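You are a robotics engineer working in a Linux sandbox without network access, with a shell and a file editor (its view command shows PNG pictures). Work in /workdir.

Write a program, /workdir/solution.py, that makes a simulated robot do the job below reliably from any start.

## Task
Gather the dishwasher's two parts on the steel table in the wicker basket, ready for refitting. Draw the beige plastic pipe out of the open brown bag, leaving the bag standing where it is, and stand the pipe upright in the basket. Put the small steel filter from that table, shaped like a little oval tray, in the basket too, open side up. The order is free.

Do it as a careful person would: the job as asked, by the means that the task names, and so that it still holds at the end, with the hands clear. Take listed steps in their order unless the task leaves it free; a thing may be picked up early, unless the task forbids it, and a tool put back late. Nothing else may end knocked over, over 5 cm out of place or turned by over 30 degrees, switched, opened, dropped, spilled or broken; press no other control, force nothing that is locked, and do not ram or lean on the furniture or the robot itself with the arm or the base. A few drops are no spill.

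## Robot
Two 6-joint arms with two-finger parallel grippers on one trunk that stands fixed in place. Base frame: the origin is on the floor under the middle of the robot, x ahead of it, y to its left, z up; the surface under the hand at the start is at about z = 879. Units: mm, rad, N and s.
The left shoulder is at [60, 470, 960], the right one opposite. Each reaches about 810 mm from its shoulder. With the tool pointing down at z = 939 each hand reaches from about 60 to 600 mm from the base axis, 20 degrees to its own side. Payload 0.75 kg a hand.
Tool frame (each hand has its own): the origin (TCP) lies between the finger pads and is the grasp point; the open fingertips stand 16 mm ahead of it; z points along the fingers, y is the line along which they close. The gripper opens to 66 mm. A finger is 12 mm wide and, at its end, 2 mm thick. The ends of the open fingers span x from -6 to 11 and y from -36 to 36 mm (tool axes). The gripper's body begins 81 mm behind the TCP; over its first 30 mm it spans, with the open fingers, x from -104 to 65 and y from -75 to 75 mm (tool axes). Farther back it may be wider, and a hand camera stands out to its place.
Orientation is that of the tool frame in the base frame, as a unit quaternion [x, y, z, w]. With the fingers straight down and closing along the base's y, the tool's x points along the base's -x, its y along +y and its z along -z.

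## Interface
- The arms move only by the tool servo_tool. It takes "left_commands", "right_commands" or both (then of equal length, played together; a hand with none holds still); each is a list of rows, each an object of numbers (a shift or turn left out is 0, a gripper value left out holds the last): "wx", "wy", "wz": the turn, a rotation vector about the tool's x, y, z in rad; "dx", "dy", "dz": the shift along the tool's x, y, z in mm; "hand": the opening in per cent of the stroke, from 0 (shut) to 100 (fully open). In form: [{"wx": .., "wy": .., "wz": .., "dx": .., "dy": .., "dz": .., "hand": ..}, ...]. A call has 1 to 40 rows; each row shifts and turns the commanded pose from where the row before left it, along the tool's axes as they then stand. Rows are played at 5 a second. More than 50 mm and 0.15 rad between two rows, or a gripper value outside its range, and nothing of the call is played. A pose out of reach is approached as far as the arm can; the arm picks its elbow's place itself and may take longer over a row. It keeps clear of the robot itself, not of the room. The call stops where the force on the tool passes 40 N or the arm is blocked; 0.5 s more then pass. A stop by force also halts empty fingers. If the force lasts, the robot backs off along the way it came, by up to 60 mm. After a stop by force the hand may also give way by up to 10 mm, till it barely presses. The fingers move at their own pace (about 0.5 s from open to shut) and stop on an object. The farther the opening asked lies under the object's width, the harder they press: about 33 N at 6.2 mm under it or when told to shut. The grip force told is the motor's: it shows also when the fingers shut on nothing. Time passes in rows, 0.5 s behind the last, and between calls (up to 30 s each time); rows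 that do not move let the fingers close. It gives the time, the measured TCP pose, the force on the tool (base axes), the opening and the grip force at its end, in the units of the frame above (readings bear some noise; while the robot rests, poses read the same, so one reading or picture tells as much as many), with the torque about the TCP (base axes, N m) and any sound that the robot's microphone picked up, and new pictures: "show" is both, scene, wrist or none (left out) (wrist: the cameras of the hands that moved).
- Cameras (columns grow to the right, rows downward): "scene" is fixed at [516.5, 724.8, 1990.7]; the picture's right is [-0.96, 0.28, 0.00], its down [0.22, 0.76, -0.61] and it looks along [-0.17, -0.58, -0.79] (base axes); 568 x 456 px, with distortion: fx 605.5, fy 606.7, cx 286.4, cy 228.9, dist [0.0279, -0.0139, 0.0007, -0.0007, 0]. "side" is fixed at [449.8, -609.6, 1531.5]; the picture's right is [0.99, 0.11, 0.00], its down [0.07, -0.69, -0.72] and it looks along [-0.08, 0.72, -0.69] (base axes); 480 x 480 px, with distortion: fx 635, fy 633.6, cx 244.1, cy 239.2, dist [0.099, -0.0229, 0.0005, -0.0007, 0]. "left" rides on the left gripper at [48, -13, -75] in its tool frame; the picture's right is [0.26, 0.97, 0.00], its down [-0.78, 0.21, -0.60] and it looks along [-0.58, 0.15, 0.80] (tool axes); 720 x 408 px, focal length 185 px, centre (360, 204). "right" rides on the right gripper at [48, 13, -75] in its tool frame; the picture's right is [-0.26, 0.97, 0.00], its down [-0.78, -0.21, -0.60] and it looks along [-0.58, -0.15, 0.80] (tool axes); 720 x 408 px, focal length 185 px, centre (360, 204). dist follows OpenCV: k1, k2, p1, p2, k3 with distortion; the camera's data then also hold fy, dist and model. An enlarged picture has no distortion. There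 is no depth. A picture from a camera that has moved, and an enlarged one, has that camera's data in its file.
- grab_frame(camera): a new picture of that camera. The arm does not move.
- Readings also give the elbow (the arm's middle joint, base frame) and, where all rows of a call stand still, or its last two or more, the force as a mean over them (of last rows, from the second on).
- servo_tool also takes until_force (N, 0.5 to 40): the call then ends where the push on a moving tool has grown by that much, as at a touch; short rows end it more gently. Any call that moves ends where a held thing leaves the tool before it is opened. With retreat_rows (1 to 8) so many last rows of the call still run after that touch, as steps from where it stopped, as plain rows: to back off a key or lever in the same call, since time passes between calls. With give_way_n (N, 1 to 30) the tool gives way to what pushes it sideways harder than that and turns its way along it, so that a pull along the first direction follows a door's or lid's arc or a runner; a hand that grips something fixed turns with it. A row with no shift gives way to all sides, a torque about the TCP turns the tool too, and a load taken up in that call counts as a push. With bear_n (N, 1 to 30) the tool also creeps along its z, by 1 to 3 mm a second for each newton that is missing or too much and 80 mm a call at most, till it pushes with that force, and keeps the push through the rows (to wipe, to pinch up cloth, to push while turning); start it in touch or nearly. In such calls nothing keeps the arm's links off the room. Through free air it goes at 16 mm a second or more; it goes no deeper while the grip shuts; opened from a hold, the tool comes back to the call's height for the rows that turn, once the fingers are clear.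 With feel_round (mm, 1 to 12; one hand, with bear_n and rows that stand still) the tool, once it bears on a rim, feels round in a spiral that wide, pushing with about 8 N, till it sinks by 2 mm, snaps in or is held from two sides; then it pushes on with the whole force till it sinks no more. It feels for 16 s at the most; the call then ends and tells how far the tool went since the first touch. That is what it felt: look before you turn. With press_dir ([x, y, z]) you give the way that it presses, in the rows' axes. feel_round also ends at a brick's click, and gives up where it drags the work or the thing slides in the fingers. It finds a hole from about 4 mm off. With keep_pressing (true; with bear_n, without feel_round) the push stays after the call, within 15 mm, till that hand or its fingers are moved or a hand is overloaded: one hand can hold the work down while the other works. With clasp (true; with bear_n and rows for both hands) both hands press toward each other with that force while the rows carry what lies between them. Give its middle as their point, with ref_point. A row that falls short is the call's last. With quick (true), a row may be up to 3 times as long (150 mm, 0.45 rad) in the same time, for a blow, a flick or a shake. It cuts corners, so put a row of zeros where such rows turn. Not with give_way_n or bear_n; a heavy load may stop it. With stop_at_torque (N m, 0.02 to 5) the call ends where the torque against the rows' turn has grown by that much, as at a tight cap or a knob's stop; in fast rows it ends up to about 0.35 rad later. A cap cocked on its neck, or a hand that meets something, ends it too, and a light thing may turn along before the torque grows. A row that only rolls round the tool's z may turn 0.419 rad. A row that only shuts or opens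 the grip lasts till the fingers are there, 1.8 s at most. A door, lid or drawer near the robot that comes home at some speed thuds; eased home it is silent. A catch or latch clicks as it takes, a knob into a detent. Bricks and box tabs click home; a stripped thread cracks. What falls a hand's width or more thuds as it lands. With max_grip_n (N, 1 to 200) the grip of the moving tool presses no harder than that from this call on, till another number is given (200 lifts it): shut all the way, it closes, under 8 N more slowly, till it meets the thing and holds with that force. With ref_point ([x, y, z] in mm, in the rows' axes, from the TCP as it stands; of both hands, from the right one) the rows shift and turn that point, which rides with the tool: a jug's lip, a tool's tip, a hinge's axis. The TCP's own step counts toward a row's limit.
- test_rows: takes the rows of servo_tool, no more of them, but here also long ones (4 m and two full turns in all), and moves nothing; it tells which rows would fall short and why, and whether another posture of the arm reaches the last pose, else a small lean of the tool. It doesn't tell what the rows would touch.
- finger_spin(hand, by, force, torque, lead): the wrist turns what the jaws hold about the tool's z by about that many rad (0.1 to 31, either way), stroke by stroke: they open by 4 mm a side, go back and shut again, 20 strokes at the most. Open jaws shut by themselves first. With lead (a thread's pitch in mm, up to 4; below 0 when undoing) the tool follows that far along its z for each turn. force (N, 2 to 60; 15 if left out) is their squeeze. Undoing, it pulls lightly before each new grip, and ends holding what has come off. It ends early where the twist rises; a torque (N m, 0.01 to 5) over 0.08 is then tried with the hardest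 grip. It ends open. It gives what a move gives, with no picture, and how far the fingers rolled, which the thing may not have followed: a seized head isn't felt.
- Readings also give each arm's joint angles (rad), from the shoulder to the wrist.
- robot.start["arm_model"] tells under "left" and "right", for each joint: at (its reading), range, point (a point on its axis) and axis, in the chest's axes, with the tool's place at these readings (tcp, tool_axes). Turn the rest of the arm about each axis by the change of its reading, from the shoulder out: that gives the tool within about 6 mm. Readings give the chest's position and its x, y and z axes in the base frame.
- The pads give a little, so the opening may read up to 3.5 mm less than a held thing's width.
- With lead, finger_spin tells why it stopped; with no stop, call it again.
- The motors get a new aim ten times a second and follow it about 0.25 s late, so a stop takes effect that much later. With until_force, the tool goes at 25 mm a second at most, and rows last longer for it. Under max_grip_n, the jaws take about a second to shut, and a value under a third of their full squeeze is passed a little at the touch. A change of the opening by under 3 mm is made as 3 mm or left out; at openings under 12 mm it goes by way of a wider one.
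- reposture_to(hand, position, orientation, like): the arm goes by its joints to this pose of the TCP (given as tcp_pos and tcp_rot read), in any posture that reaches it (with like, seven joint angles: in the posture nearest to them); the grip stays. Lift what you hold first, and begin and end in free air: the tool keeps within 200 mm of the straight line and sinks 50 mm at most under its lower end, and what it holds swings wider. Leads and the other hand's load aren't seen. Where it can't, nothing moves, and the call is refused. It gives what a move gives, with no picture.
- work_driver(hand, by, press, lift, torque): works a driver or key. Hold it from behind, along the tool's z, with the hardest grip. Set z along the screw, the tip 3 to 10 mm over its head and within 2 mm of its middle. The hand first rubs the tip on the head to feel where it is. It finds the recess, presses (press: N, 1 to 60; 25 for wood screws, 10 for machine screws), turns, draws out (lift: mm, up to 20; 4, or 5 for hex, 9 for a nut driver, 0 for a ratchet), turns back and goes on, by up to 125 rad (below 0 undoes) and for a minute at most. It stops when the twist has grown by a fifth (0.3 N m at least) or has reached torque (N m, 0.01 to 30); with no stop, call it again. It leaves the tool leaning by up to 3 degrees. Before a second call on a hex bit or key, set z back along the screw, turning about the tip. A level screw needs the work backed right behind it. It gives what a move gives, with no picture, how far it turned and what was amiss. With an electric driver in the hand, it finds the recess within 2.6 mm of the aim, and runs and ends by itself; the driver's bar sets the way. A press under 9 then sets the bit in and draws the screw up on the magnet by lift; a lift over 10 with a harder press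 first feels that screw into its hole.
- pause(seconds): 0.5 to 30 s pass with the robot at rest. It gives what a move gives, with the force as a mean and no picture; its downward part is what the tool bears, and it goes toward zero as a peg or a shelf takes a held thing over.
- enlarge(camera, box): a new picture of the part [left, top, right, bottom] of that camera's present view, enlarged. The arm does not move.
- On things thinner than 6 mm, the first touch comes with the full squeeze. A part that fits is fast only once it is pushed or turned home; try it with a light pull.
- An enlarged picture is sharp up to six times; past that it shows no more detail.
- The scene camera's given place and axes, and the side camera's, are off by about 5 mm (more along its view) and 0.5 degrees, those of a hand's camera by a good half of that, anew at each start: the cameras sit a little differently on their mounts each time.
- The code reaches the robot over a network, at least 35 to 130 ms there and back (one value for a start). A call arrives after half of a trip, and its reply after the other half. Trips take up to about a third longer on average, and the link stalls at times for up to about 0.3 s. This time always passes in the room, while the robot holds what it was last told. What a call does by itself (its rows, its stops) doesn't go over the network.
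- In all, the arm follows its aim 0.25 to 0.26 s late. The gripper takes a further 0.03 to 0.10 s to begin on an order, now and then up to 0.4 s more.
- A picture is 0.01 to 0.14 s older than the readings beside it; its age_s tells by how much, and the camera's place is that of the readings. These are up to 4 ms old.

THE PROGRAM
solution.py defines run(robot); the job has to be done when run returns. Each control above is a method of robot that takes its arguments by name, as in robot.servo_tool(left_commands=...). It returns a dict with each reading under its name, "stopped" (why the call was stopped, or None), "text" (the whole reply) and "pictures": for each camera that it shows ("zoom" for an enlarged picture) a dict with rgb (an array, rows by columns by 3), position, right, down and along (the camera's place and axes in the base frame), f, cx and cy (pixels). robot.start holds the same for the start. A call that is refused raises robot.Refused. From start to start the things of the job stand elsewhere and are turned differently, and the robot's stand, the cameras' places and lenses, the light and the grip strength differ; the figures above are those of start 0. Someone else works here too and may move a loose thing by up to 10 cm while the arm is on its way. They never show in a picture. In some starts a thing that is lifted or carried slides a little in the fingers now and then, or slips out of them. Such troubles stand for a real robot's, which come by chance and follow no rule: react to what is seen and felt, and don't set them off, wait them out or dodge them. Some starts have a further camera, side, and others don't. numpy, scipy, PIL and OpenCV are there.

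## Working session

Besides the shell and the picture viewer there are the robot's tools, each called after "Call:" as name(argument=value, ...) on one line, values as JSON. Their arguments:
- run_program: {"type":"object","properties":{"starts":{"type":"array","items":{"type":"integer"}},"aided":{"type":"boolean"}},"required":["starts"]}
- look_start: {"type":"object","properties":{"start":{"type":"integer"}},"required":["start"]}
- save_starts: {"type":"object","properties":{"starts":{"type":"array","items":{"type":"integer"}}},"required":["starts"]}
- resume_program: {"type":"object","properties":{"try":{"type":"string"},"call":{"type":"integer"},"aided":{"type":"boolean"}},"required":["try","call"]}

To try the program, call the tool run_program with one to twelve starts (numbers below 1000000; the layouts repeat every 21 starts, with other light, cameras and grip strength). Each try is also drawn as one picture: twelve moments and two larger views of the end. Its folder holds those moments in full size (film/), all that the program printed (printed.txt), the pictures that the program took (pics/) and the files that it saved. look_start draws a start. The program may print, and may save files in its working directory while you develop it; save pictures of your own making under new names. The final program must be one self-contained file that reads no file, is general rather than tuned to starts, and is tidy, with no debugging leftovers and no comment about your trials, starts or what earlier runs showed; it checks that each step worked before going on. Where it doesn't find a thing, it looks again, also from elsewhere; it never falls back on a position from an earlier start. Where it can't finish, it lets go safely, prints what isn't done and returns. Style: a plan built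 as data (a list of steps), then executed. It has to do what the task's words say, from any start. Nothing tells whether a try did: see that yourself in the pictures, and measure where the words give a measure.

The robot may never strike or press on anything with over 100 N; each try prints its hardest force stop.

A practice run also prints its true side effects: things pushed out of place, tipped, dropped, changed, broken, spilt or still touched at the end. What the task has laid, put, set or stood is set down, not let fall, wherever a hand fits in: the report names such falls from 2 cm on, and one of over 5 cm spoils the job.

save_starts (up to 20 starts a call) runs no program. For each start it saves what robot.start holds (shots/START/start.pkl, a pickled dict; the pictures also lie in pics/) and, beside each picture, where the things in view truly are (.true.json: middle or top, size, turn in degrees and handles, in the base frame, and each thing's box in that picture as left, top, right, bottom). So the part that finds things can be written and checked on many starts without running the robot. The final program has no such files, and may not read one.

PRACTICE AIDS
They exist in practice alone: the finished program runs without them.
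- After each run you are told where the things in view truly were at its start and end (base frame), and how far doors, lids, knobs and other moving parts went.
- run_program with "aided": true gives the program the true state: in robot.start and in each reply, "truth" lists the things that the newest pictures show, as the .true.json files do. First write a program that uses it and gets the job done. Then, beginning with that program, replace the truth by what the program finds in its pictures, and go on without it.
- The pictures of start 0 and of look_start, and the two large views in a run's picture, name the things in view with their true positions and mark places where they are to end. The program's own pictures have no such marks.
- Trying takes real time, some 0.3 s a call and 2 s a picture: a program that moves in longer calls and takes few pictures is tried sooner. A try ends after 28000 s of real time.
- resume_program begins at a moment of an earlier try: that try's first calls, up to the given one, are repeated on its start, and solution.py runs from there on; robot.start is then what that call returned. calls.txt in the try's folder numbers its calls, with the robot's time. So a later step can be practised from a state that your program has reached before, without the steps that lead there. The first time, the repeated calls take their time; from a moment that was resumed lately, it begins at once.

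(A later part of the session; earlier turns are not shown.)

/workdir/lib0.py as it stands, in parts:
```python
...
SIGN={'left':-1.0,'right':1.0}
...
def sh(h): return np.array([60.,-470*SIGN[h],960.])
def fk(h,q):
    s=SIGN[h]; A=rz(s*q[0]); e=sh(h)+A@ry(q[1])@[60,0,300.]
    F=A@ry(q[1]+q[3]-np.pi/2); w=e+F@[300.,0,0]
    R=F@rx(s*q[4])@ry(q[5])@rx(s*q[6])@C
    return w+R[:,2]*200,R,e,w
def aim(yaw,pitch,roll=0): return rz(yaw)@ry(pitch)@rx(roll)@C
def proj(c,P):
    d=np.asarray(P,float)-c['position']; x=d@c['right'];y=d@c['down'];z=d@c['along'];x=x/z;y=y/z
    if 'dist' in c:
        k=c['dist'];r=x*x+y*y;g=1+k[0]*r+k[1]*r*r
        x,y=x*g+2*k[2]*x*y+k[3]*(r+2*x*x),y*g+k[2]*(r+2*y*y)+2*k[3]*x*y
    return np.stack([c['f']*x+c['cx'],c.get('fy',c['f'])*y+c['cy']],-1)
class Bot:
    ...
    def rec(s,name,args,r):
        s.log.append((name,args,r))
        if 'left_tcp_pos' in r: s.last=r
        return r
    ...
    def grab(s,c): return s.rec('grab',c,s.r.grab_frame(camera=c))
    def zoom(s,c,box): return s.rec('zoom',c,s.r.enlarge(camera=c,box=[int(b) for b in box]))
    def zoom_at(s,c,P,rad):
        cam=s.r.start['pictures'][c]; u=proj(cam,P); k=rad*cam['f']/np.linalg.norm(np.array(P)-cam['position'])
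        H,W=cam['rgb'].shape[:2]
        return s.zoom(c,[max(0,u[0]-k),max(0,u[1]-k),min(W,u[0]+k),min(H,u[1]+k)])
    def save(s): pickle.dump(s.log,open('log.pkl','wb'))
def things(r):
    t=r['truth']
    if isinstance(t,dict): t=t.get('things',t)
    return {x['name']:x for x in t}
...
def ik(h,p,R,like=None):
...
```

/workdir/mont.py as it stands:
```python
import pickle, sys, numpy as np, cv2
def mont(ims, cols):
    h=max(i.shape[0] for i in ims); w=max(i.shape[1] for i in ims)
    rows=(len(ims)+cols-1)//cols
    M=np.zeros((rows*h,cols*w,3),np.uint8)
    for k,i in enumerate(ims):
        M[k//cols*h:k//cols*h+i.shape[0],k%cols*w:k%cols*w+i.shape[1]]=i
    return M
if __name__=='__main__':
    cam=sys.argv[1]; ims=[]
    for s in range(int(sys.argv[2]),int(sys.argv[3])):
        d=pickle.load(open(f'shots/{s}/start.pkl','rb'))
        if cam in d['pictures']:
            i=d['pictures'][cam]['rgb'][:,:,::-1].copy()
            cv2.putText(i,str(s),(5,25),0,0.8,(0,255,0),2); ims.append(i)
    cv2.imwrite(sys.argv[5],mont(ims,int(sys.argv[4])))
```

View /workdir/view/a.png

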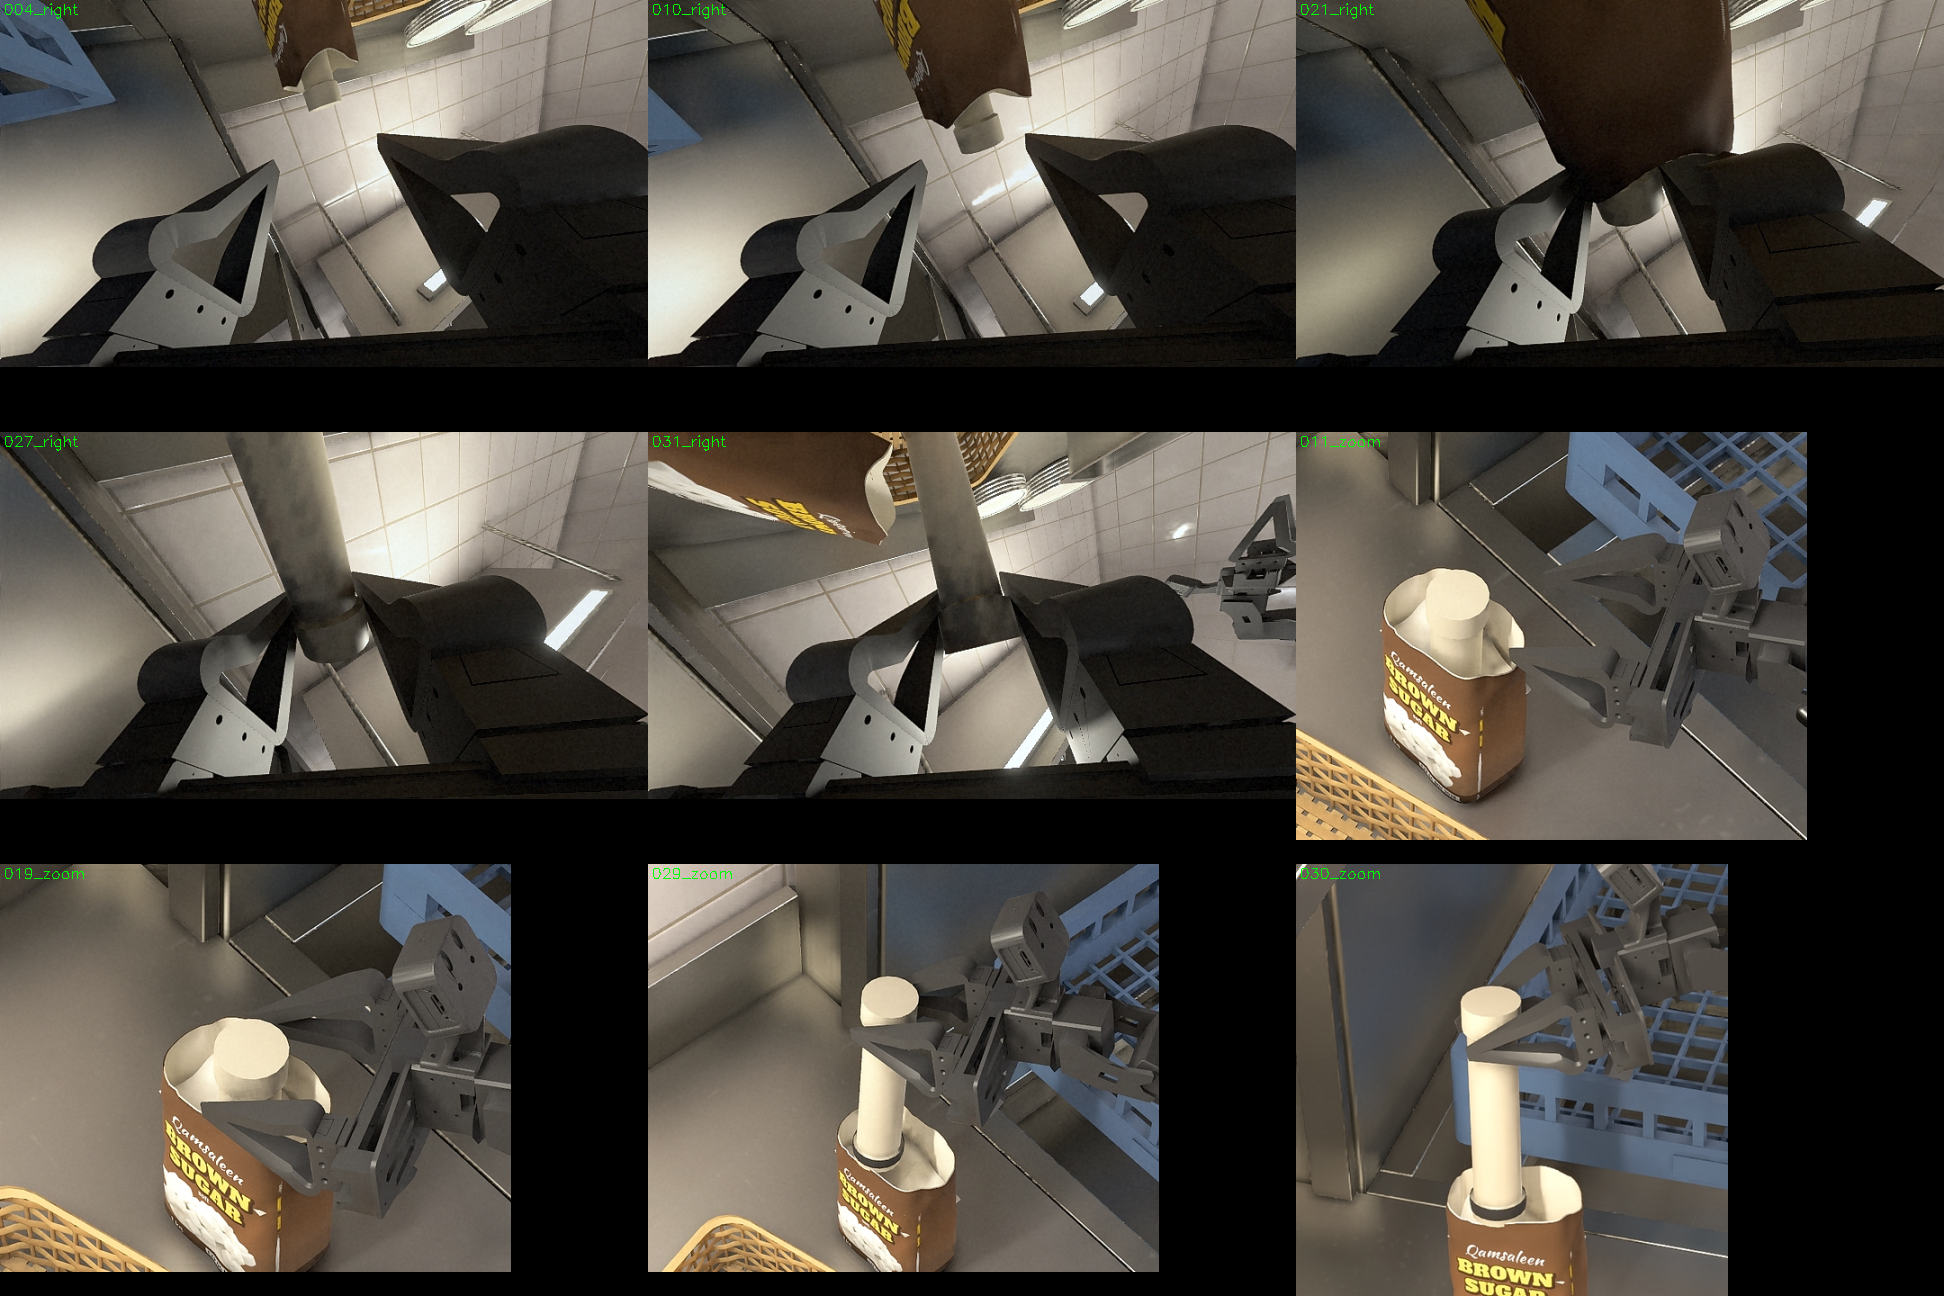

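```bash
cd /workdir; cat >> lib0.py <<'E'

def band(h,q):
    p,R,e,w=fk(h,q); m=0.5*(np.hypot(*(p-sh(h))[:2])+np.hypot(*(w-sh(h))[:2]))
    up=np.array([3,-5,0,5,4,4,5])*1e-3; dn=np.array([-3,-(10+.072*m),0,-18,-4,-8,-5])*1e-3
    return dn,up
class Arm:
    def __init__(s,b,h):
        s.b=b;s.h=h;s.cmd=s.q();s.des=s.q();s.corr=np.zeros((2,7))
    def q(s): return np.array(s.b.last[s.h+'_joint angles'])
    def pose(s): return fk(s.h,s.q())[:2]
    def mid(s,q): return (sum(band(s.h,q))+s.corr.sum(0))/2
    def sync(s,q):
        c=q+s.mid(q); p,R=fk(s.h,c)[:2]
        s.b.rec('rep',(s.h,q),s.b.r.reposture_to(hand=s.h,position=[float(x) for x in p],orientation=[float(x) for x in Ro.from_matrix(R).as_quat()],like=[float(x) for x in c]))
        s.cmd=c;s.des=q;s.say('sync')
    def say(s,tag):
        r=s.b.last;h=s.h;p,R=s.pose();P,Q=fk(h,s.des)[:2]
        print('%-8s %s t%.1f'%(tag,h[0],r['time']),np.round(p),'err',np.round(p-P,1),'dq',np.round(1000*np.delete(s.q()-s.des,2)).astype(int),'q5 %.2f'%s.q()[5],'F',r[h+'_wrist_force'],'w',r[h+'_width'],r[h+'_grasp_force'],r['stopped'] or '','SHORT' if 'short' in r['text'] else '')
    def play(s,cs,hand=None,**kw):
        rows=[];h=s.h
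        for c in cs:
            a=s.cmd;p,R=fk(h,a)[:2];P,Q=fk(h,c)[:2]
            n=max(1,int(np.ceil(max(np.linalg.norm(P-p)/45,Ro.from_matrix(R.T@Q).magnitude()/0.135))))
            for i in range(n):
                P,Q=fk(h,a+(c-a)*(i+1)/n)[:2]
                row=dict(zip(('dx','dy','dz','wx','wy','wz'),map(float,[*(R.T@(P-p)),*Ro.from_matrix(R.T@Q).as_rotvec()])))
                if hand is not None: row['hand']=hand
                rows.append(row);p,R=P,Q
            s.cmd=c
        for i in range(0,len(rows),40):
            r=s.b.rec('servo',(h,s.cmd,''),s.b.r.servo_tool(**{h+'_commands':rows[i:i+40]},**kw))
            if r['stopped']: break
        return r
    def follow(s,qs,tag='',**kw):
        prev=s.q();cs=[];d=np.zeros(7)
        for q in qs:
            v=q-prev; d=np.where(np.abs(v)>0.0015,np.sign(v),0); prev=np.where(d!=0,q,prev)
            dn,up=np.array(band(s.h,q))+s.corr
            off=np.where(d>0,up,np.where(d<0,dn,(up+dn)/2))
            if not cs: cs.append(s.q()+off)
            cs.append(q+off)
        cs+=[cs[-1]]*2+[qs[-1]+s.mid(qs[-1])]
        r=s.play(cs,**kw); s.des=qs[-1]
        res=s.des-s.q()
        if not r['stopped']:
            for j in range(7):
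                if d[j]: s.corr[int(d[j]>0),j]+=0.7*np.clip(res[j],-.015,.015)
        s.say(tag); return r
    def joints(s,qs,step=35,**kw):
        out=[];a=s.q()
        for b in qs:
            k=max(1,int(np.ceil(max(np.abs(b-a).max()/0.11,np.linalg.norm(fk(s.h,a)[0]-fk(s.h,b)[0])/step))))
            out+=[a+(b-a)*(i+1)/k for i in range(k)];a=b
        return s.follow(out,**kw)
    def line(s,P,Q,step=15,**kw):
        p,R=fk(s.h,s.des)[:2];w=Ro.from_matrix(R.T@Q).as_rotvec();n=max(1,int(np.ceil(max(np.linalg.norm(P-p)/step,np.linalg.norm(w)/.08))))
        qs=[];q=s.des
        for i in range(1,n+1):
            q=ik(s.h,p+(P-p)*i/n,R@Ro.from_rotvec(w*i/n).as_matrix(),q);qs.append(q)
        return s.follow(qs,**kw)
    def settle(s,tol=2,n=3):
        for i in range(n):
            if np.linalg.norm(s.pose()[0]-fk(s.h,s.des)[0])<tol: break
            s.follow([s.des],tag=' settle')
    def grip(s,pc,rows=4,**kw):
        r=s.play([s.cmd]*rows,hand=pc,**kw); s.say('grip'); return r
E
cat > e4.py <<'E'
def run(robot):
    b=Bot(robot)
    def tr():
        T=things(b.grab('side')); 
        for n in ('dishwasher filter',):
            t=T.get(n)
            if t: print('   TRUE',n,t['centre'],t['yaw'],t['tilt'],t['foot_top_z'])
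        return T
    try:
        h='left';A=Arm(b,h)
        cam=robot.start['pictures']['scene']
        P=np.array([600,250,1130.]); los=P-cam['position']; los/=np.linalg.norm(los)
        z=np.array([1,-.45,0.]); z-=los*(z@los); z/=np.linalg.norm(z)
        A.sync(A.q())
        for R in (np.stack([los,np.cross(z,los),z],1),np.stack([np.cross(-los,z),-los,z],1)):
            q=ik(h,P,R,A.q()); print(q)
            A.sync(q); b.grab('left')
            b.zoom_at('scene',P-z*50,110); b.zoom_at('scene',P-z*150,220)
        T=tr(); F=np.array(T['dishwasher filter']['centre']); yaw=np.radians(T['dishwasher filter']['yaw'])
        az=np.arctan2(*(F-sh(h))[1::-1]); yaw=az+(yaw-az+np.pi/2)%np.pi-np.pi/2
        R=aim(yaw,1.3); G=F-R[:,1]*32; G[2]=905
        A.sync(ik(h,G+[0,0,130],R)); b.grab('left')
        A.line(G+[0,0,60],R,tag='over'); A.settle(); b.grab('left'); b.zoom('left',[260,40,500,220]); tr()
        A.grip(50)
        A.line(G,R,step=10,tag='down'); A.settle(); b.grab('left'); tr()
        A.grip(0,max_grip_n=20,show='wrist'); tr()
        A.line(G+[0,0,20],R,step=8,tag='up'); tr()
        A.line(G+[0,0,90],R,step=15,tag='up',show='wrist'); T=tr()
        b.zoom_at('scene',G+[0,0,90],80); b.zoom_at('side',G+[0,0,90],80)
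        B=np.array(T['bread basket']['centre']); D=B-R[:,1]*32; D[2]=912
        A.line(D+[0,0,85],R,step=25,tag='over',show='wrist'); A.settle(); tr()
        A.line(D+[0,0,10],R,step=12,tag='down'); A.settle(); tr()
        for k in range(4):
            A.line(D+[0,0,5-5*k],R,tag='down'); tr()
        A.grip(40); tr()
        A.line(D+[0,0,100],R,step=12,tag='up',show='both'); tr()
    finally:
        b.save()
E
cat lib0.py e4.py > solution.py
```

```text
(no output)
```

Call:
run_program(starts=[9], aided=true)

```text
start 9: the program crashed; ended at 1 s after 2 calls; force stops 0; side effects: none; picture: runs/006_start9/film.png
truly, at the start (base frame, mm): dishwasher overflow pipe middle [570.0, -88.0, 968.0], turned 180.0 degrees; bread basket middle [554.0, 69.0, 911.0], turned -18.0 degrees; dishwasher filter middle [472.0, 289.0, 895.0], turned -33.0 degrees; wash rack middle [625.0, -514.0, 921.0], turned -90.0 degrees; hood washer spray arm middle [625.0, -514.0, 808.0], turned to 0.0 degrees (shut 0.0, open 360.0); bag of sugar middle [570.0, -88.0, 948.0], turned 180.0 degrees
truly, at the end (base frame, mm): dishwasher overflow pipe middle [570.0, -88.0, 968.0], turned 180.0 degrees; bread basket middle [554.0, 69.0, 911.0], turned -18.0 degrees; dishwasher filter middle [472.0, 289.0, 895.0], turned -33.0 degrees; wash rack middle [625.0, -514.0, 921.0], turned -90.0 degrees; hood washer spray arm middle [625.0, -514.0, 808.0], turned to 0.0 degrees (shut 0.0, open 360.0); bag of sugar middle [570.0, -88.0, 948.0], turned 180.0 degrees
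truly, parts that move: hood washer spray arm turns from 0 (shut) to 360 (open) degrees: 0 at the start, 0 to 0 on the way, 0 at the end
sync     l t0.8 [ 258.  132. 1140.] err [0. 0. 0.] dq [0 0 0 0 0 0] q5 1.90 F [1.4, -0.4, 1.7] w 65.9 0.0  
[ 0.33  0.43  0.    1.8  -0.18 -1.24 -0.03]
Traceback (most recent call last):
  File "solution.py", line 171, in run
    A.sync(q); b.grab('left')
    ~~~~~~^^^
  File "solution.py", line 102, in sync
    s.b.rec('rep',(s.h,q),s.b.r.reposture_to(hand=s.h,position=[float(x) for x in p],orientation=[float(x) for x in Ro.from_matrix(R).as_quat()],like=[float(x) for x in c]))
                          ~~~~~~~~~~~~~~~~~~^^^^^^^^^^^^^^^^^^^^^^^^^^^^^^^^^^^^^^^^^^^^^^^^^^^^^^^^^^^^^^^^^^^^^^^^^^^^^^^^^^^^^^^^^^^^^^^^^^^^^^^^^^^^^^^^^^^^^^^^^^^^^^^^
Refused: it found no way there; nothing moved
```

```bash
cd /workdir; sed -i 's/P=np.array(\[600,250,1130.\])/P=np.array([420,20,1170.])/; s/z=np.array(\[1,-.45,0.\]); z-=/z=np.cross(los,[0,0,1.]); z-=/' e4.py; cat lib0.py e4.py > solution.py
```

```text
(no output)
```

Call:
run_program(starts=[9], aided=true)

```text
start 9: the program crashed; ended at 1 s after 1 calls; force stops 0; side effects: none; picture: runs/007_start9/film.png
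truly, at the start (base frame, mm): dishwasher overflow pipe middle [570.0, -88.0, 968.0], turned 180.0 degrees; bread basket middle [554.0, 69.0, 911.0], turned -18.0 degrees; dishwasher filter middle [472.0, 289.0, 895.0], turned -33.0 degrees; wash rack middle [625.0, -514.0, 921.0], turned -90.0 degrees; hood washer spray arm middle [625.0, -514.0, 808.0], turned to 0.0 degrees (shut 0.0, open 360.0); bag of sugar middle [570.0, -88.0, 948.0], turned 180.0 degrees
truly, at the end (base frame, mm): dishwasher overflow pipe middle [570.0, -88.0, 968.0], turned 180.0 degrees; bread basket middle [554.0, 69.0, 911.0], turned -18.0 degrees; dishwasher filter middle [472.0, 289.0, 895.0], turned -33.0 degrees; wash rack middle [625.0, -514.0, 921.0], turned -90.0 degrees; hood washer spray arm middle [625.0, -514.0, 808.0], turned to 0.0 degrees (shut 0.0, open 360.0); bag of sugar middle [570.0, -88.0, 948.0], turned 180.0 degrees
truly, parts that move: hood washer spray arm turns from 0 (shut) to 360 (open) degrees: 0 at the start, 0 to 0 on the way, 0 at the end
sync     l t0.8 [ 258.  132. 1140.] err [0. 0. 0.] dq [0 0 0 0 0 0] q5 1.90 F [1.4, -0.4, 1.8] w 65.9 0.0  
None
Traceback (most recent call last):
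  File "solution.py", line 171, in run
    A.sync(q); b.grab('left')
    ~~~~~~^^^
  File "solution.py", line 101, in sync
    c=q+s.mid(q); p,R=fk(s.h,c)[:2]
        ~~~~~^^^
  File "solution.py", line 99, in mid
    def mid(s,q): return (sum(band(s.h,q))+s.corr.sum(0))/2
                              ~~~~^^^^^^^
  File "solution.py", line 91, in band
    p,R,e,w=fk(h,q); m=0.5*(np.hypot(*(p-sh(h))[:2])+np.hypot(*(w-sh(h))[:2]))
            ~~^^^^^
  File "solution.py", line 11, in fk
    s=SIGN[h]; A=rz(s*q[0]); e=sh(h)+A@ry(q[1])@[60,0,300.]
                      ~^^^
TypeError: 'NoneType' object is not subscriptable
```

```bash
cd /workdir; sed -i 's/P=np.array(\[420,20,1170.\])/P=np.array([520,130,1170.])/; s/z=np.cross(los,\[0,0,1.\])/z=-np.cross(los,[0,0,1.])/' e4.py; cat lib0.py e4.py > solution.py
```

```text
(no output)
```

Call:
run_program(starts=[15], aided=true)

```text
start 15: the program crashed; ended at 28 s after 30 calls; force stops 0; side effects: dw filter is still touched; picture: runs/008_start15/film.png
truly, at the start (base frame, mm): dishwasher overflow pipe middle [570.0, -120.0, 968.0], turned 180.0 degrees; bread basket middle [551.0, 61.0, 911.0], turned 6.0 degrees; dishwasher filter middle [617.0, 260.0, 895.0], turned -59.0 degrees; hood washer start button middle [321.0, -754.0, 740.0], slid to -0.0 (shut 0.0, open 5.0); long steel pan middle [550.0, 468.0, 929.0], turned 180.0 degrees
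truly, at the end (base frame, mm): dishwasher overflow pipe middle [570.0, -120.0, 968.0], turned 180.0 degrees; bread basket middle [551.0, 61.0, 911.0], turned 6.0 degrees; dishwasher filter middle [615.0, 258.0, 981.0], turned -57.0 degrees; long steel pan middle [550.0, 468.0, 929.0], turned 180.0 degrees; spoon drawer middle [510.0, 98.0, 758.0], slid to 0.0 (shut 0.0, open 384.0); bag of sugar middle [570.0, -120.0, 948.0], turned 180.0 degrees; soup spoon middle [500.0, 588.0, 884.0], turned 180.0 degrees; ramekin drawer middle [510.0, 538.0, 758.0], slid to 0.0 (shut 0.0, open 384.0); dessert plate middle [925.0, 458.0, 923.0], turned -123.0 degrees; hood washer start button middle [321.0, -754.0, 740.0], slid to -0.0 (shut 0.0, open 5.0); dessert plate middle [926.0, 457.0, 914.0], turned -91.0 degrees; dessert plate middle [925.0, 458.0, 906.0], turned 176.0 degrees; dessert plate middle [925.0, 458.0, 897.0], turned -134.0 degrees; dessert plate middle [926.0, 458.0, 888.0], turned 38.0 degrees; fork middle [500.0, 638.0, 884.0], turned 180.0 degrees
truly, parts that move: hood washer start button slides from 0 (shut) to 5 (open) mm: -0 at the start, -0 to -0 on the way, -0 at the end; spoon drawer slides from 0 (shut) to 384 (open) mm: 0 at the start, 0 to 0 on the way, 0 at the end; ramekin drawer slides from 0 (shut) to 384 (open) mm: 0 at the start, 0 to 0 on the way, 0 at the end
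r [-1.   5.4 12.4] dq [ -4 -19  -9   9   2  -6] q5 1.07 F [0.4, -1.2, 3.9] w 65.9 0.0  
[ 0.95  0.32  0.    1.44 -1.68  1.07  1.  ]
sync     l t6.0 [ 519.  134. 1180.] err [-0.7  4.2  9.9] dq [ -4 -17  -6   9  -3   1] q5 1.06 F [-2.0, 4.9, 1.3] w 65.9 0.0  
   TRUE dishwasher filter [617.0, 260.0, 895.0] -59.0 0 [879.0, 911.0]
sync     l t9.5 [ 588.  244. 1044.] err [-1.2  0.4  9. ] dq [  2 -11  -9  -4   7   4] q5 1.66 F [-27.2, 9.1, -11.8] w 65.9 0.0  
over     l t12.1 [589. 244. 964.] err [-0.1  0.  -1.5] dq [ 2  1  2 -5 -2 -4] q5 1.36 F [-9.6, 3.5, -4.7] w 65.9 0.0  
   TRUE dishwasher filter [617.0, 260.0, 895.0] -59.0 0 [879.0, 911.0]
grip     l t14.2 [590. 243. 966.] err [ 0.4 -0.4  1.2] dq [ 1  1 -6 -1  3 -4] q5 1.36 F [-15.9, 5.3, -6.6] w 33.0 0.0  
down     l t16.8 [589. 242. 902.] err [-0.1 -1.2 -3.3] dq [ 2  6  0  1 -4 -1] q5 1.18 F [7.4, -1.8, -0.7] w 33.0 0.0  
 settle  l t18.5 [589. 244. 903.] err [-0.8  0.2 -2.5] dq [ 1 -1 10 -1 -9 -1] q5 1.18 F [18.5, -7.1, 2.5] w 33.0 0.0  
 settle  l t20.1 [589. 243. 904.] err [-1.1 -0.2 -1. ] dq [ 1 -1  5  1 -2 -1] q5 1.18 F [9.7, -3.6, 0.1] w 33.0 0.0  
   TRUE dishwasher filter [617.0, 260.0, 895.0] -59.0 0 [879.0, 911.0]
grip     l t22.7 [588. 244. 905.] err [-1.1  0.1  0.3] dq [ 1 -1  0 -1  5 -4] q5 1.19 F [1.9, 0.1, 0.3] w 3.1 18.0  
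   TRUE dishwasher filter [613.0, 258.0, 895.0] -58.0 1 [879.0, 912.0]
up       l t24.9 [590. 243. 925.] err [ 0.8 -0.5 -0.2] dq [  2   8 -15  -5  11   8] q5 1.25 F [11.2, -3.4, 0.9] w 2.4 16.1  
   TRUE dishwasher filter [615.0, 257.0, 911.0] -58.0 7 [891.0, 931.0]
up       l t27.5 [590. 243. 995.] err [ 0.2 -0.1 -0.4] dq [ 1  4 -7 -2  5  0] q5 1.47 F [-2.8, -0.3, -4.6] w 2.4 16.5  
   TRUE dishwasher filter [615.0, 258.0, 981.0] -57.0 7 [961.0, 1001.0]
Traceback (most recent call last):
  File "solution.py", line 185, in run
    A.line(D+[0,0,85],R,step=25,tag='over',show='wrist'); A.settle(); tr()
    ~~~~~~^^^^^^^^^^^^^^^^^^^^^^^^^^^^^^^^^^^^^^^^^^^^^^
  File "solution.py", line 148, in line
    return s.follow(qs,**kw)
           ~~~~~~~~^^^^^^^^^
  File "solution.py", line 125, in follow
    v=q-prev; d=np.where(np.abs(v)>0.0015,np.sign(v),0); prev=np.where(d!=0,q,prev)
      ~^~~~~
TypeError: unsupported operand type(s) for -: 'NoneType' and 'float'
```

```bash
cd /workdir; ls runs/008_start15/pics | grep png | tr '\n' ' '; cat > t.py <<'E'
from lib0 import *
from mont import mont
L=pickle.load(open('runs/008_start15/log.pkl','rb'))
ims=[];last=None;k=0
for n,a,r in L:
    if 'left_tcp_pos' in r: last=r
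    if n=='zoom' and a=='scene' and k<4:
        c=r['pictures']['zoom'];p=np.array(last['left_tcp_pos']);R=Ro.from_quat(last['left_tcp_rot']).as_matrix()
        ax=R[:,1] if k<2 else R[:,0]
        s=4 if k%2==0 else 2
        zs=np.arange(-180,40,1/s) if k%2==0 else np.arange(-400,40,1/s); xs=np.arange(-120,90,1/s) if k%2==0 else np.arange(-140,140,1/s)
        Z,X=np.meshgrid(zs,xs)
        uv=proj(c,p+Z[...,None]*R[:,2]+X[...,None]*ax).astype(np.float32)
        im=cv2.remap(c['rgb'][:,:,::-1].copy(),uv[...,0],uv[...,1],cv2.INTER_CUBIC); im=(255*(im/255)**0.55).astype(np.uint8)
        for v in range(-400,400,20):
            x=int((v-zs[0])*s);y=int((v-xs[0])*s);col=(0,0,255) if v==0 else (0,200,0)
            ov=im.copy();cv2.line(ov,(x,0),(x,2000),col);cv2.line(ov,(0,y),(2000,y),col);im=cv2.addWeighted(im,.6,ov,.4,0)
            if v%40==0: cv2.putText(im,str(v),(x,12),0,.4,(0,255,255));cv2.putText(im,str(v),(0,y),0,.4,(0,255,255))
        ims.append(im);k+=1
cv2.imwrite('view/a.png',np.vstack([np.hstack([ims[0],ims[2]]),np.hstack([ims[1],ims[3]])]))
E
python3 t.py
```

```text
000_left.png 000_right.png 000_scene.png 000_side.png 003_left.png 004_zoom.png 005_zoom.png 008_left.png 009_zoom.png 010_zoom.png 011_side.png 013_left.png 016_left.png 017_zoom.png 018_side.png 024_left.png 025_side.png 026_left.png 027_side.png 030_side.png 031_left.png 032_side.png 033_zoom.png 034_zoom.png 
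```

View /workdir/view/a.png

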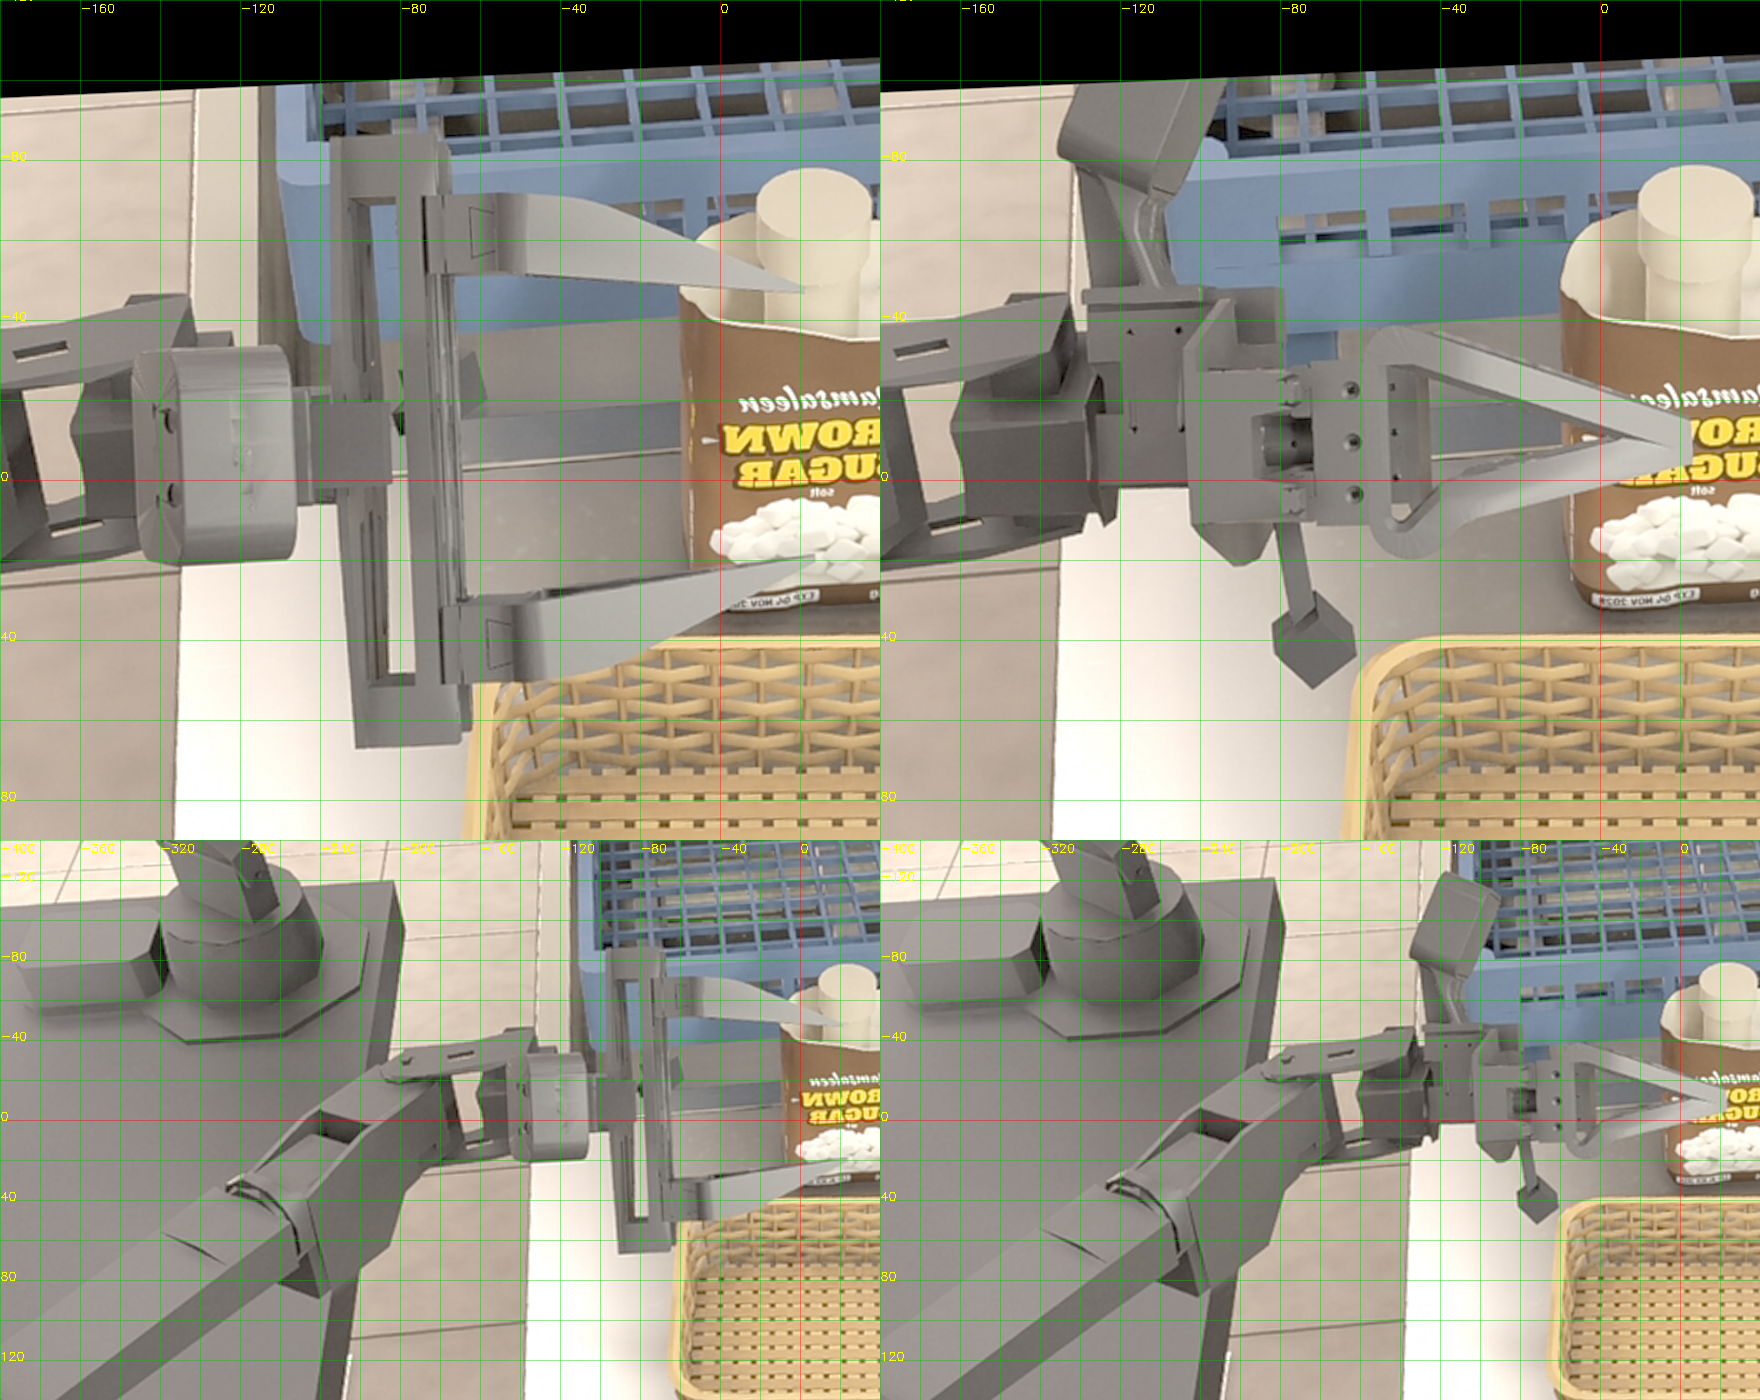

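```bash
cd /workdir; cat > vis0.py <<'E'
from lib0 import *
def axes(c):
    M=np.stack([c['right'],c['down'],c['along']],1); u,_,vt=np.linalg.svd(M); return u@vt
def finger_pts(w):
    out=[]
    for s in (1,-1):
        P=[]
        for z,x,y0,y1 in ((16,6,0,2),(-15,16,2,13),(-42,28,4,25),(-60,28,6,27),(-80,21,6,28)):
            P+=[(a*x,s*(w/2+y),z) for a in (1,-1) for y in (y0,y1)]
        out.append(np.array(P,float))
    out.append(np.array([(x,y,z) for x in (-22,22) for y in (-78,78) for z in (-100,-70)],float))
    return out
def hand_mask(c,p,R,w,grow=5):
    H,W=c['rgb'].shape[:2]; m=np.zeros((H,W),np.uint8); A=axes(c)
    for P in finger_pts(w):
        P=np.concatenate([P+d for d in grow*np.vstack([np.eye(3),-np.eye(3)])])
        X=(P@R.T+p-c['position'])@A
        X[:,2]=np.maximum(X[:,2],1.0)
        uv=np.clip(X[:,:2]/X[:,2:]*c['f']+[c['cx'],c['cy']],-2e4,2e4)
        cv2.fillConvexPoly(m,cv2.convexHull(uv.astype(np.int32)),1)
    return m
def level(c,mask,dbg=None):
    g=cv2.cvtColor(c['rgb'],cv2.COLOR_RGB2GRAY); g=(255*(g/255.)**0.6).astype(np.uint8)
    seg=cv2.createLineSegmentDetector(cv2.LSD_REFINE_STD,0.8,0.7,1.0).detect(g)[0][:,0]
    ln=np.hypot(*(seg[:,2:]-seg[:,:2]).T); mid=((seg[:,2:]+seg[:,:2])/2).astype(int)
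    ok=(ln>14)&(mask[np.clip(mid[:,1],0,g.shape[0]-1),np.clip(mid[:,0],0,g.shape[1]-1)]==0)
    seg,ln=seg[ok],ln[ok]; A=axes(c)
    ray=lambda uv:np.c_[(uv+0.5-[c['cx'],c['cy']])/c['f'],np.ones(len(uv))]@A.T
    n=np.cross(ray(seg[:,:2]),ray(seg[:,2:])); n/=np.linalg.norm(n,axis=1)[:,None]
    w=np.minimum(ln,120)
    g1=np.radians(np.arange(-9,9.1,1)); G=np.stack(np.meshgrid(g1,g1,g1),-1).reshape(-1,3)
    E=np.abs(np.einsum('gij,nj->gni',Ro.from_rotvec(G).as_matrix(),n)).min(2)
    sc=np.exp(-(E/0.014)**2)@w
    Q=Ro.from_rotvec(G[sc.argmax()]).as_matrix()
    for s in (.015,.012,.008,.008,.006,.006):
        m=n@Q.T; k=np.abs(m).argmin(1); e=m[np.arange(len(m)),k]; J=np.cross(m,np.eye(3)[k])
        ww=w*np.exp(-(e/s)**2/2); H=J.T@(J*ww[:,None])
        Q=Ro.from_rotvec(np.linalg.solve(H+1e-3*np.eye(3),-J.T@(ww*e))).as_matrix()@Q
    if dbg is not None:
        im=c['rgb'][:,:,::-1].copy(); im[mask>0,0]=90
        for s_,kk,ee in zip(seg.astype(int),k,e):
            cv2.line(im,tuple(s_[:2]),tuple(s_[2:]),[(0,0,255),(0,255,0),(255,0,0)][kk] if abs(ee)<.012 else (0,255,255),2 if abs(ee)<.012 else 1)
        dbg.append(im)
    return Q,np.linalg.eigvalsh(H),ww.sum()/w.sum()
def tcp(r,h): return np.array(r[h+'_tcp_pos']),Ro.from_quat(r[h+'_tcp_rot']).as_matrix()
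E
cat > t.py <<'E'
from vis0 import *
from mont import mont
dbg=[]
for s in range(0,12):
    d=pickle.load(open(f'shots/{s}/start.pkl','rb')); o=[]
    for h in SIGN:
        c=d['pictures'][h]; Q,ev,fr=level(c,hand_mask(c,*tcp(d,h),66),dbg if s in(0,) else None)
        o+=[h,np.degrees(Ro.from_matrix(Q).as_rotvec()).round(1),int(ev[0]),round(fr,2)]
    print(s,*o)
for run in ('004_start7','008_start15','003_start8'):
    L=pickle.load(open(f'runs/{run}/log.pkl','rb'));print(run)
    for n,a,r in L:
        if 'left_tcp_pos' in r: last=r
        for h in SIGN:
            if h in r.get('pictures',{}):
                c=r['pictures'][h];p,R=tcp(last,h);Q,ev,fr=level(c,hand_mask(c,p,R,last[h+'_width']),dbg if len(dbg)<6 and n=='grab' else None)
                v=np.degrees(Ro.from_matrix(Q).as_rotvec())
                print(h,np.delete(last[h+'_joint angles'],2),v.round(1),'tool',(R.T@v).round(1),int(ev[0]),round(fr,2))
cv2.imwrite('view/a.png',mont(dbg,3))
E
python3 t.py
```

```text
0 left [2.9 0.  0.1] 92 0.41 right [-0.   2.1 -3.1] 191 0.48
1 left [ 2.  -3.8  5.7] 173 0.49 right [0.3 0.1 0.5] 227 0.46
2 left [-2.   0.8  4. ] 148 0.54 right [ 1.   1.2 -2.2] 303 0.59
3 left [-2.7  1.2  1.7] 42 0.49 right [-2.8  1.5  1.8] 216 0.41
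4 left [ 3.5 -0.7  0.1] 119 0.54 right [ 0.5 -1.5  2.2] 78 0.41
5 left [0.4 0.6 0.7] 176 0.41 right [ 0.9  0.9 -1.1] 245 0.51
6 left [-0.6  3.2 -0.4] 112 0.59 right [ 0.9 -1.2 -1.7] 350 0.69
7 left [ 0.2 -1.6  1.6] 286 0.51 right [ 0.6 -0.5 -3.3] 196 0.48
8 left [-0.6 -1.1 -1.2] 92 0.43 right [ 0.4  0.5 -0.2] 179 0.49
9 left [-0.6 -2.1  0.6] 192 0.52 right [4.5 0.1 2.1] 111 0.44
10 left [ 0.3 -1.9  1.4] 156 0.56 right [-1.1 -1.3 -3.2] 128 0.45
11 left [-2.   3.6 -0.7] 126 0.53 right [ 1.6 -0.6  1.4] 223 0.5
004_start7
left [ 0.87  0.14  1.12 -0.    1.89  0.87] [ 0.2 -1.6  1.6] tool [-0.2 -1.6 -1.6] 286 0.51
right [-0.64  0.62  0.42  0.    2.15 -0.64] [ 0.6 -0.5 -3.3] tool [-0.8 -0.6  3.2] 196 0.48
right [ 0.53 -0.35  2.07 -0.05  0.56  0.03] [ 3.7  1.5 -3. ] tool [-0.3 -0.5  4.9] 634 0.36
right [ 0.53  0.27  1.57 -0.3   0.02  0.28] [ 4.2  2.1 -1.8] tool [ 0.4 -0.3  5. ] 237 0.47
right [ 0.53  0.52  1.41 -0.05 -0.17  0.04] [ 4.2  2.1 -1.5] tool [ 0.6 -0.4  4.9] 244 0.51
right [ 0.53  0.76  1.03  0.07 -0.03 -0.07] [ 4.3  2.4 -1.6] tool [ 0.6 -0.1  5.1] 140 0.43
right [ 0.53  0.76  1.03  0.09 -0.03 -0.09] [ 4.2  2.2 -1.8] tool [ 0.9 -0.2  5. ] 152 0.46
right [ 0.53  0.92  0.3  -0.02  0.53  0.01] [ 4.3  2.1 -0.5] tool [-0.4 -0.3  4.7] 119 0.58
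right [ 0.78  0.59  1.12 -0.13  0.17  0.13] [ 3.7  3.  -2. ] tool [ 0.5 -0.4  5.1] 78 0.37
right [ 0.76  0.74  1.07 -0.13 -0.07  0.14] [ 3.7  3.1 -1.2] tool [ 0.4 -0.3  4.9] 197 0.44
right [ 0.76  0.55  1.41 -0.07 -0.17  0.07] [ 3.7  2.9 -1.6] tool [ 0.6 -0.5  4.9] 232 0.42
008_start15
left [0.86 0.04 1.25 0.   1.86 0.86] [ 2.1 -0.9  2.3] tool [-2.1 -0.9 -2.3] 126 0.44
right [-0.93 -0.26  1.62 -0.    1.82 -0.93] [ 1.2  0.6 -0.7] tool [-1.2  0.6  0.7] 353 0.61
left [ 0.94  0.3   1.43 -1.67  1.07  2.56] [-1.2 -1.9 -0.3] tool [ 1.4 -1.  -1.4] 299 0.39
left [ 0.94  0.3   1.43 -1.67  1.06  1.  ] [-1.  -2.4 -0.4] tool [-1.3 -1.9 -1.2] 267 0.43
left [ 0.35  0.73  0.53  0.17  1.66 -0.65] [2.1 0.6 2.3] tool [-1.2  2.1 -2.1] 131 0.16
left [ 0.35  0.67  0.9   0.17  1.36 -0.71] [10.1  9.1 -8.8] tool [ 4.9 13.3  7.9] 39 0.16
left [ 0.35  0.69  1.06  0.18  1.18 -0.74] [ 8.  -7.3 -9.1] tool [-7.5  3.2 11.5] 25 0.09
left [ 0.35  0.69  1.06  0.18  1.19 -0.74] [-3.3 -5.5 -7.3] tool [-1.  -5.6  7.9] 53 0.14
left [ 0.35  0.68  0.78  0.17  1.47 -0.68] [ 2.  -0.  -4.6] tool [0.2 1.7 4.7] 76 0.13
003_start8
left [0.86 0.04 1.25 0.   1.86 0.86] [-0.6 -1.1 -1.2] tool [ 0.6 -1.1  1.2] 92 0.43
right [1.07 0.63 0.33 0.   2.19 1.07] [ 0.4  0.5 -0.2] tool [-0.4  0.5  0.2] 179 0.49
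left [0.44 0.42 1.05 0.   1.41 0.01] [ 0.7 -2.3 -1.9] tool [-1.1 -1.8  2.2] 237 0.21
left [0.44 0.44 1.27 0.01 1.15 0.  ] [ 0.8 -2.1 -2.1] tool [-0.9 -1.6  2.4] 265 0.27
left [ 0.44  0.45  1.28  0.01  1.15 -0.01] [ 0.6 -1.9 -2.2] tool [-0.7 -1.4  2.5] 200 0.26
left [ 0.44  0.45  1.28  0.    1.15 -0.  ] [ 0.5 -2.1 -2.3] tool [-0.7 -1.7  2.5] 163 0.27
right [ 0.83 -0.26  2.2  -2.09  0.15  2.19] [ 1.2  1.2 -0.8] tool [0.3 0.2 1.9] 516 0.42
right [ 0.83 -0.11  2.25 -2.73  0.32  2.85] [ 1.2  1.3 -1.3] tool [0.8 0.2 2. ] 577 0.5
```

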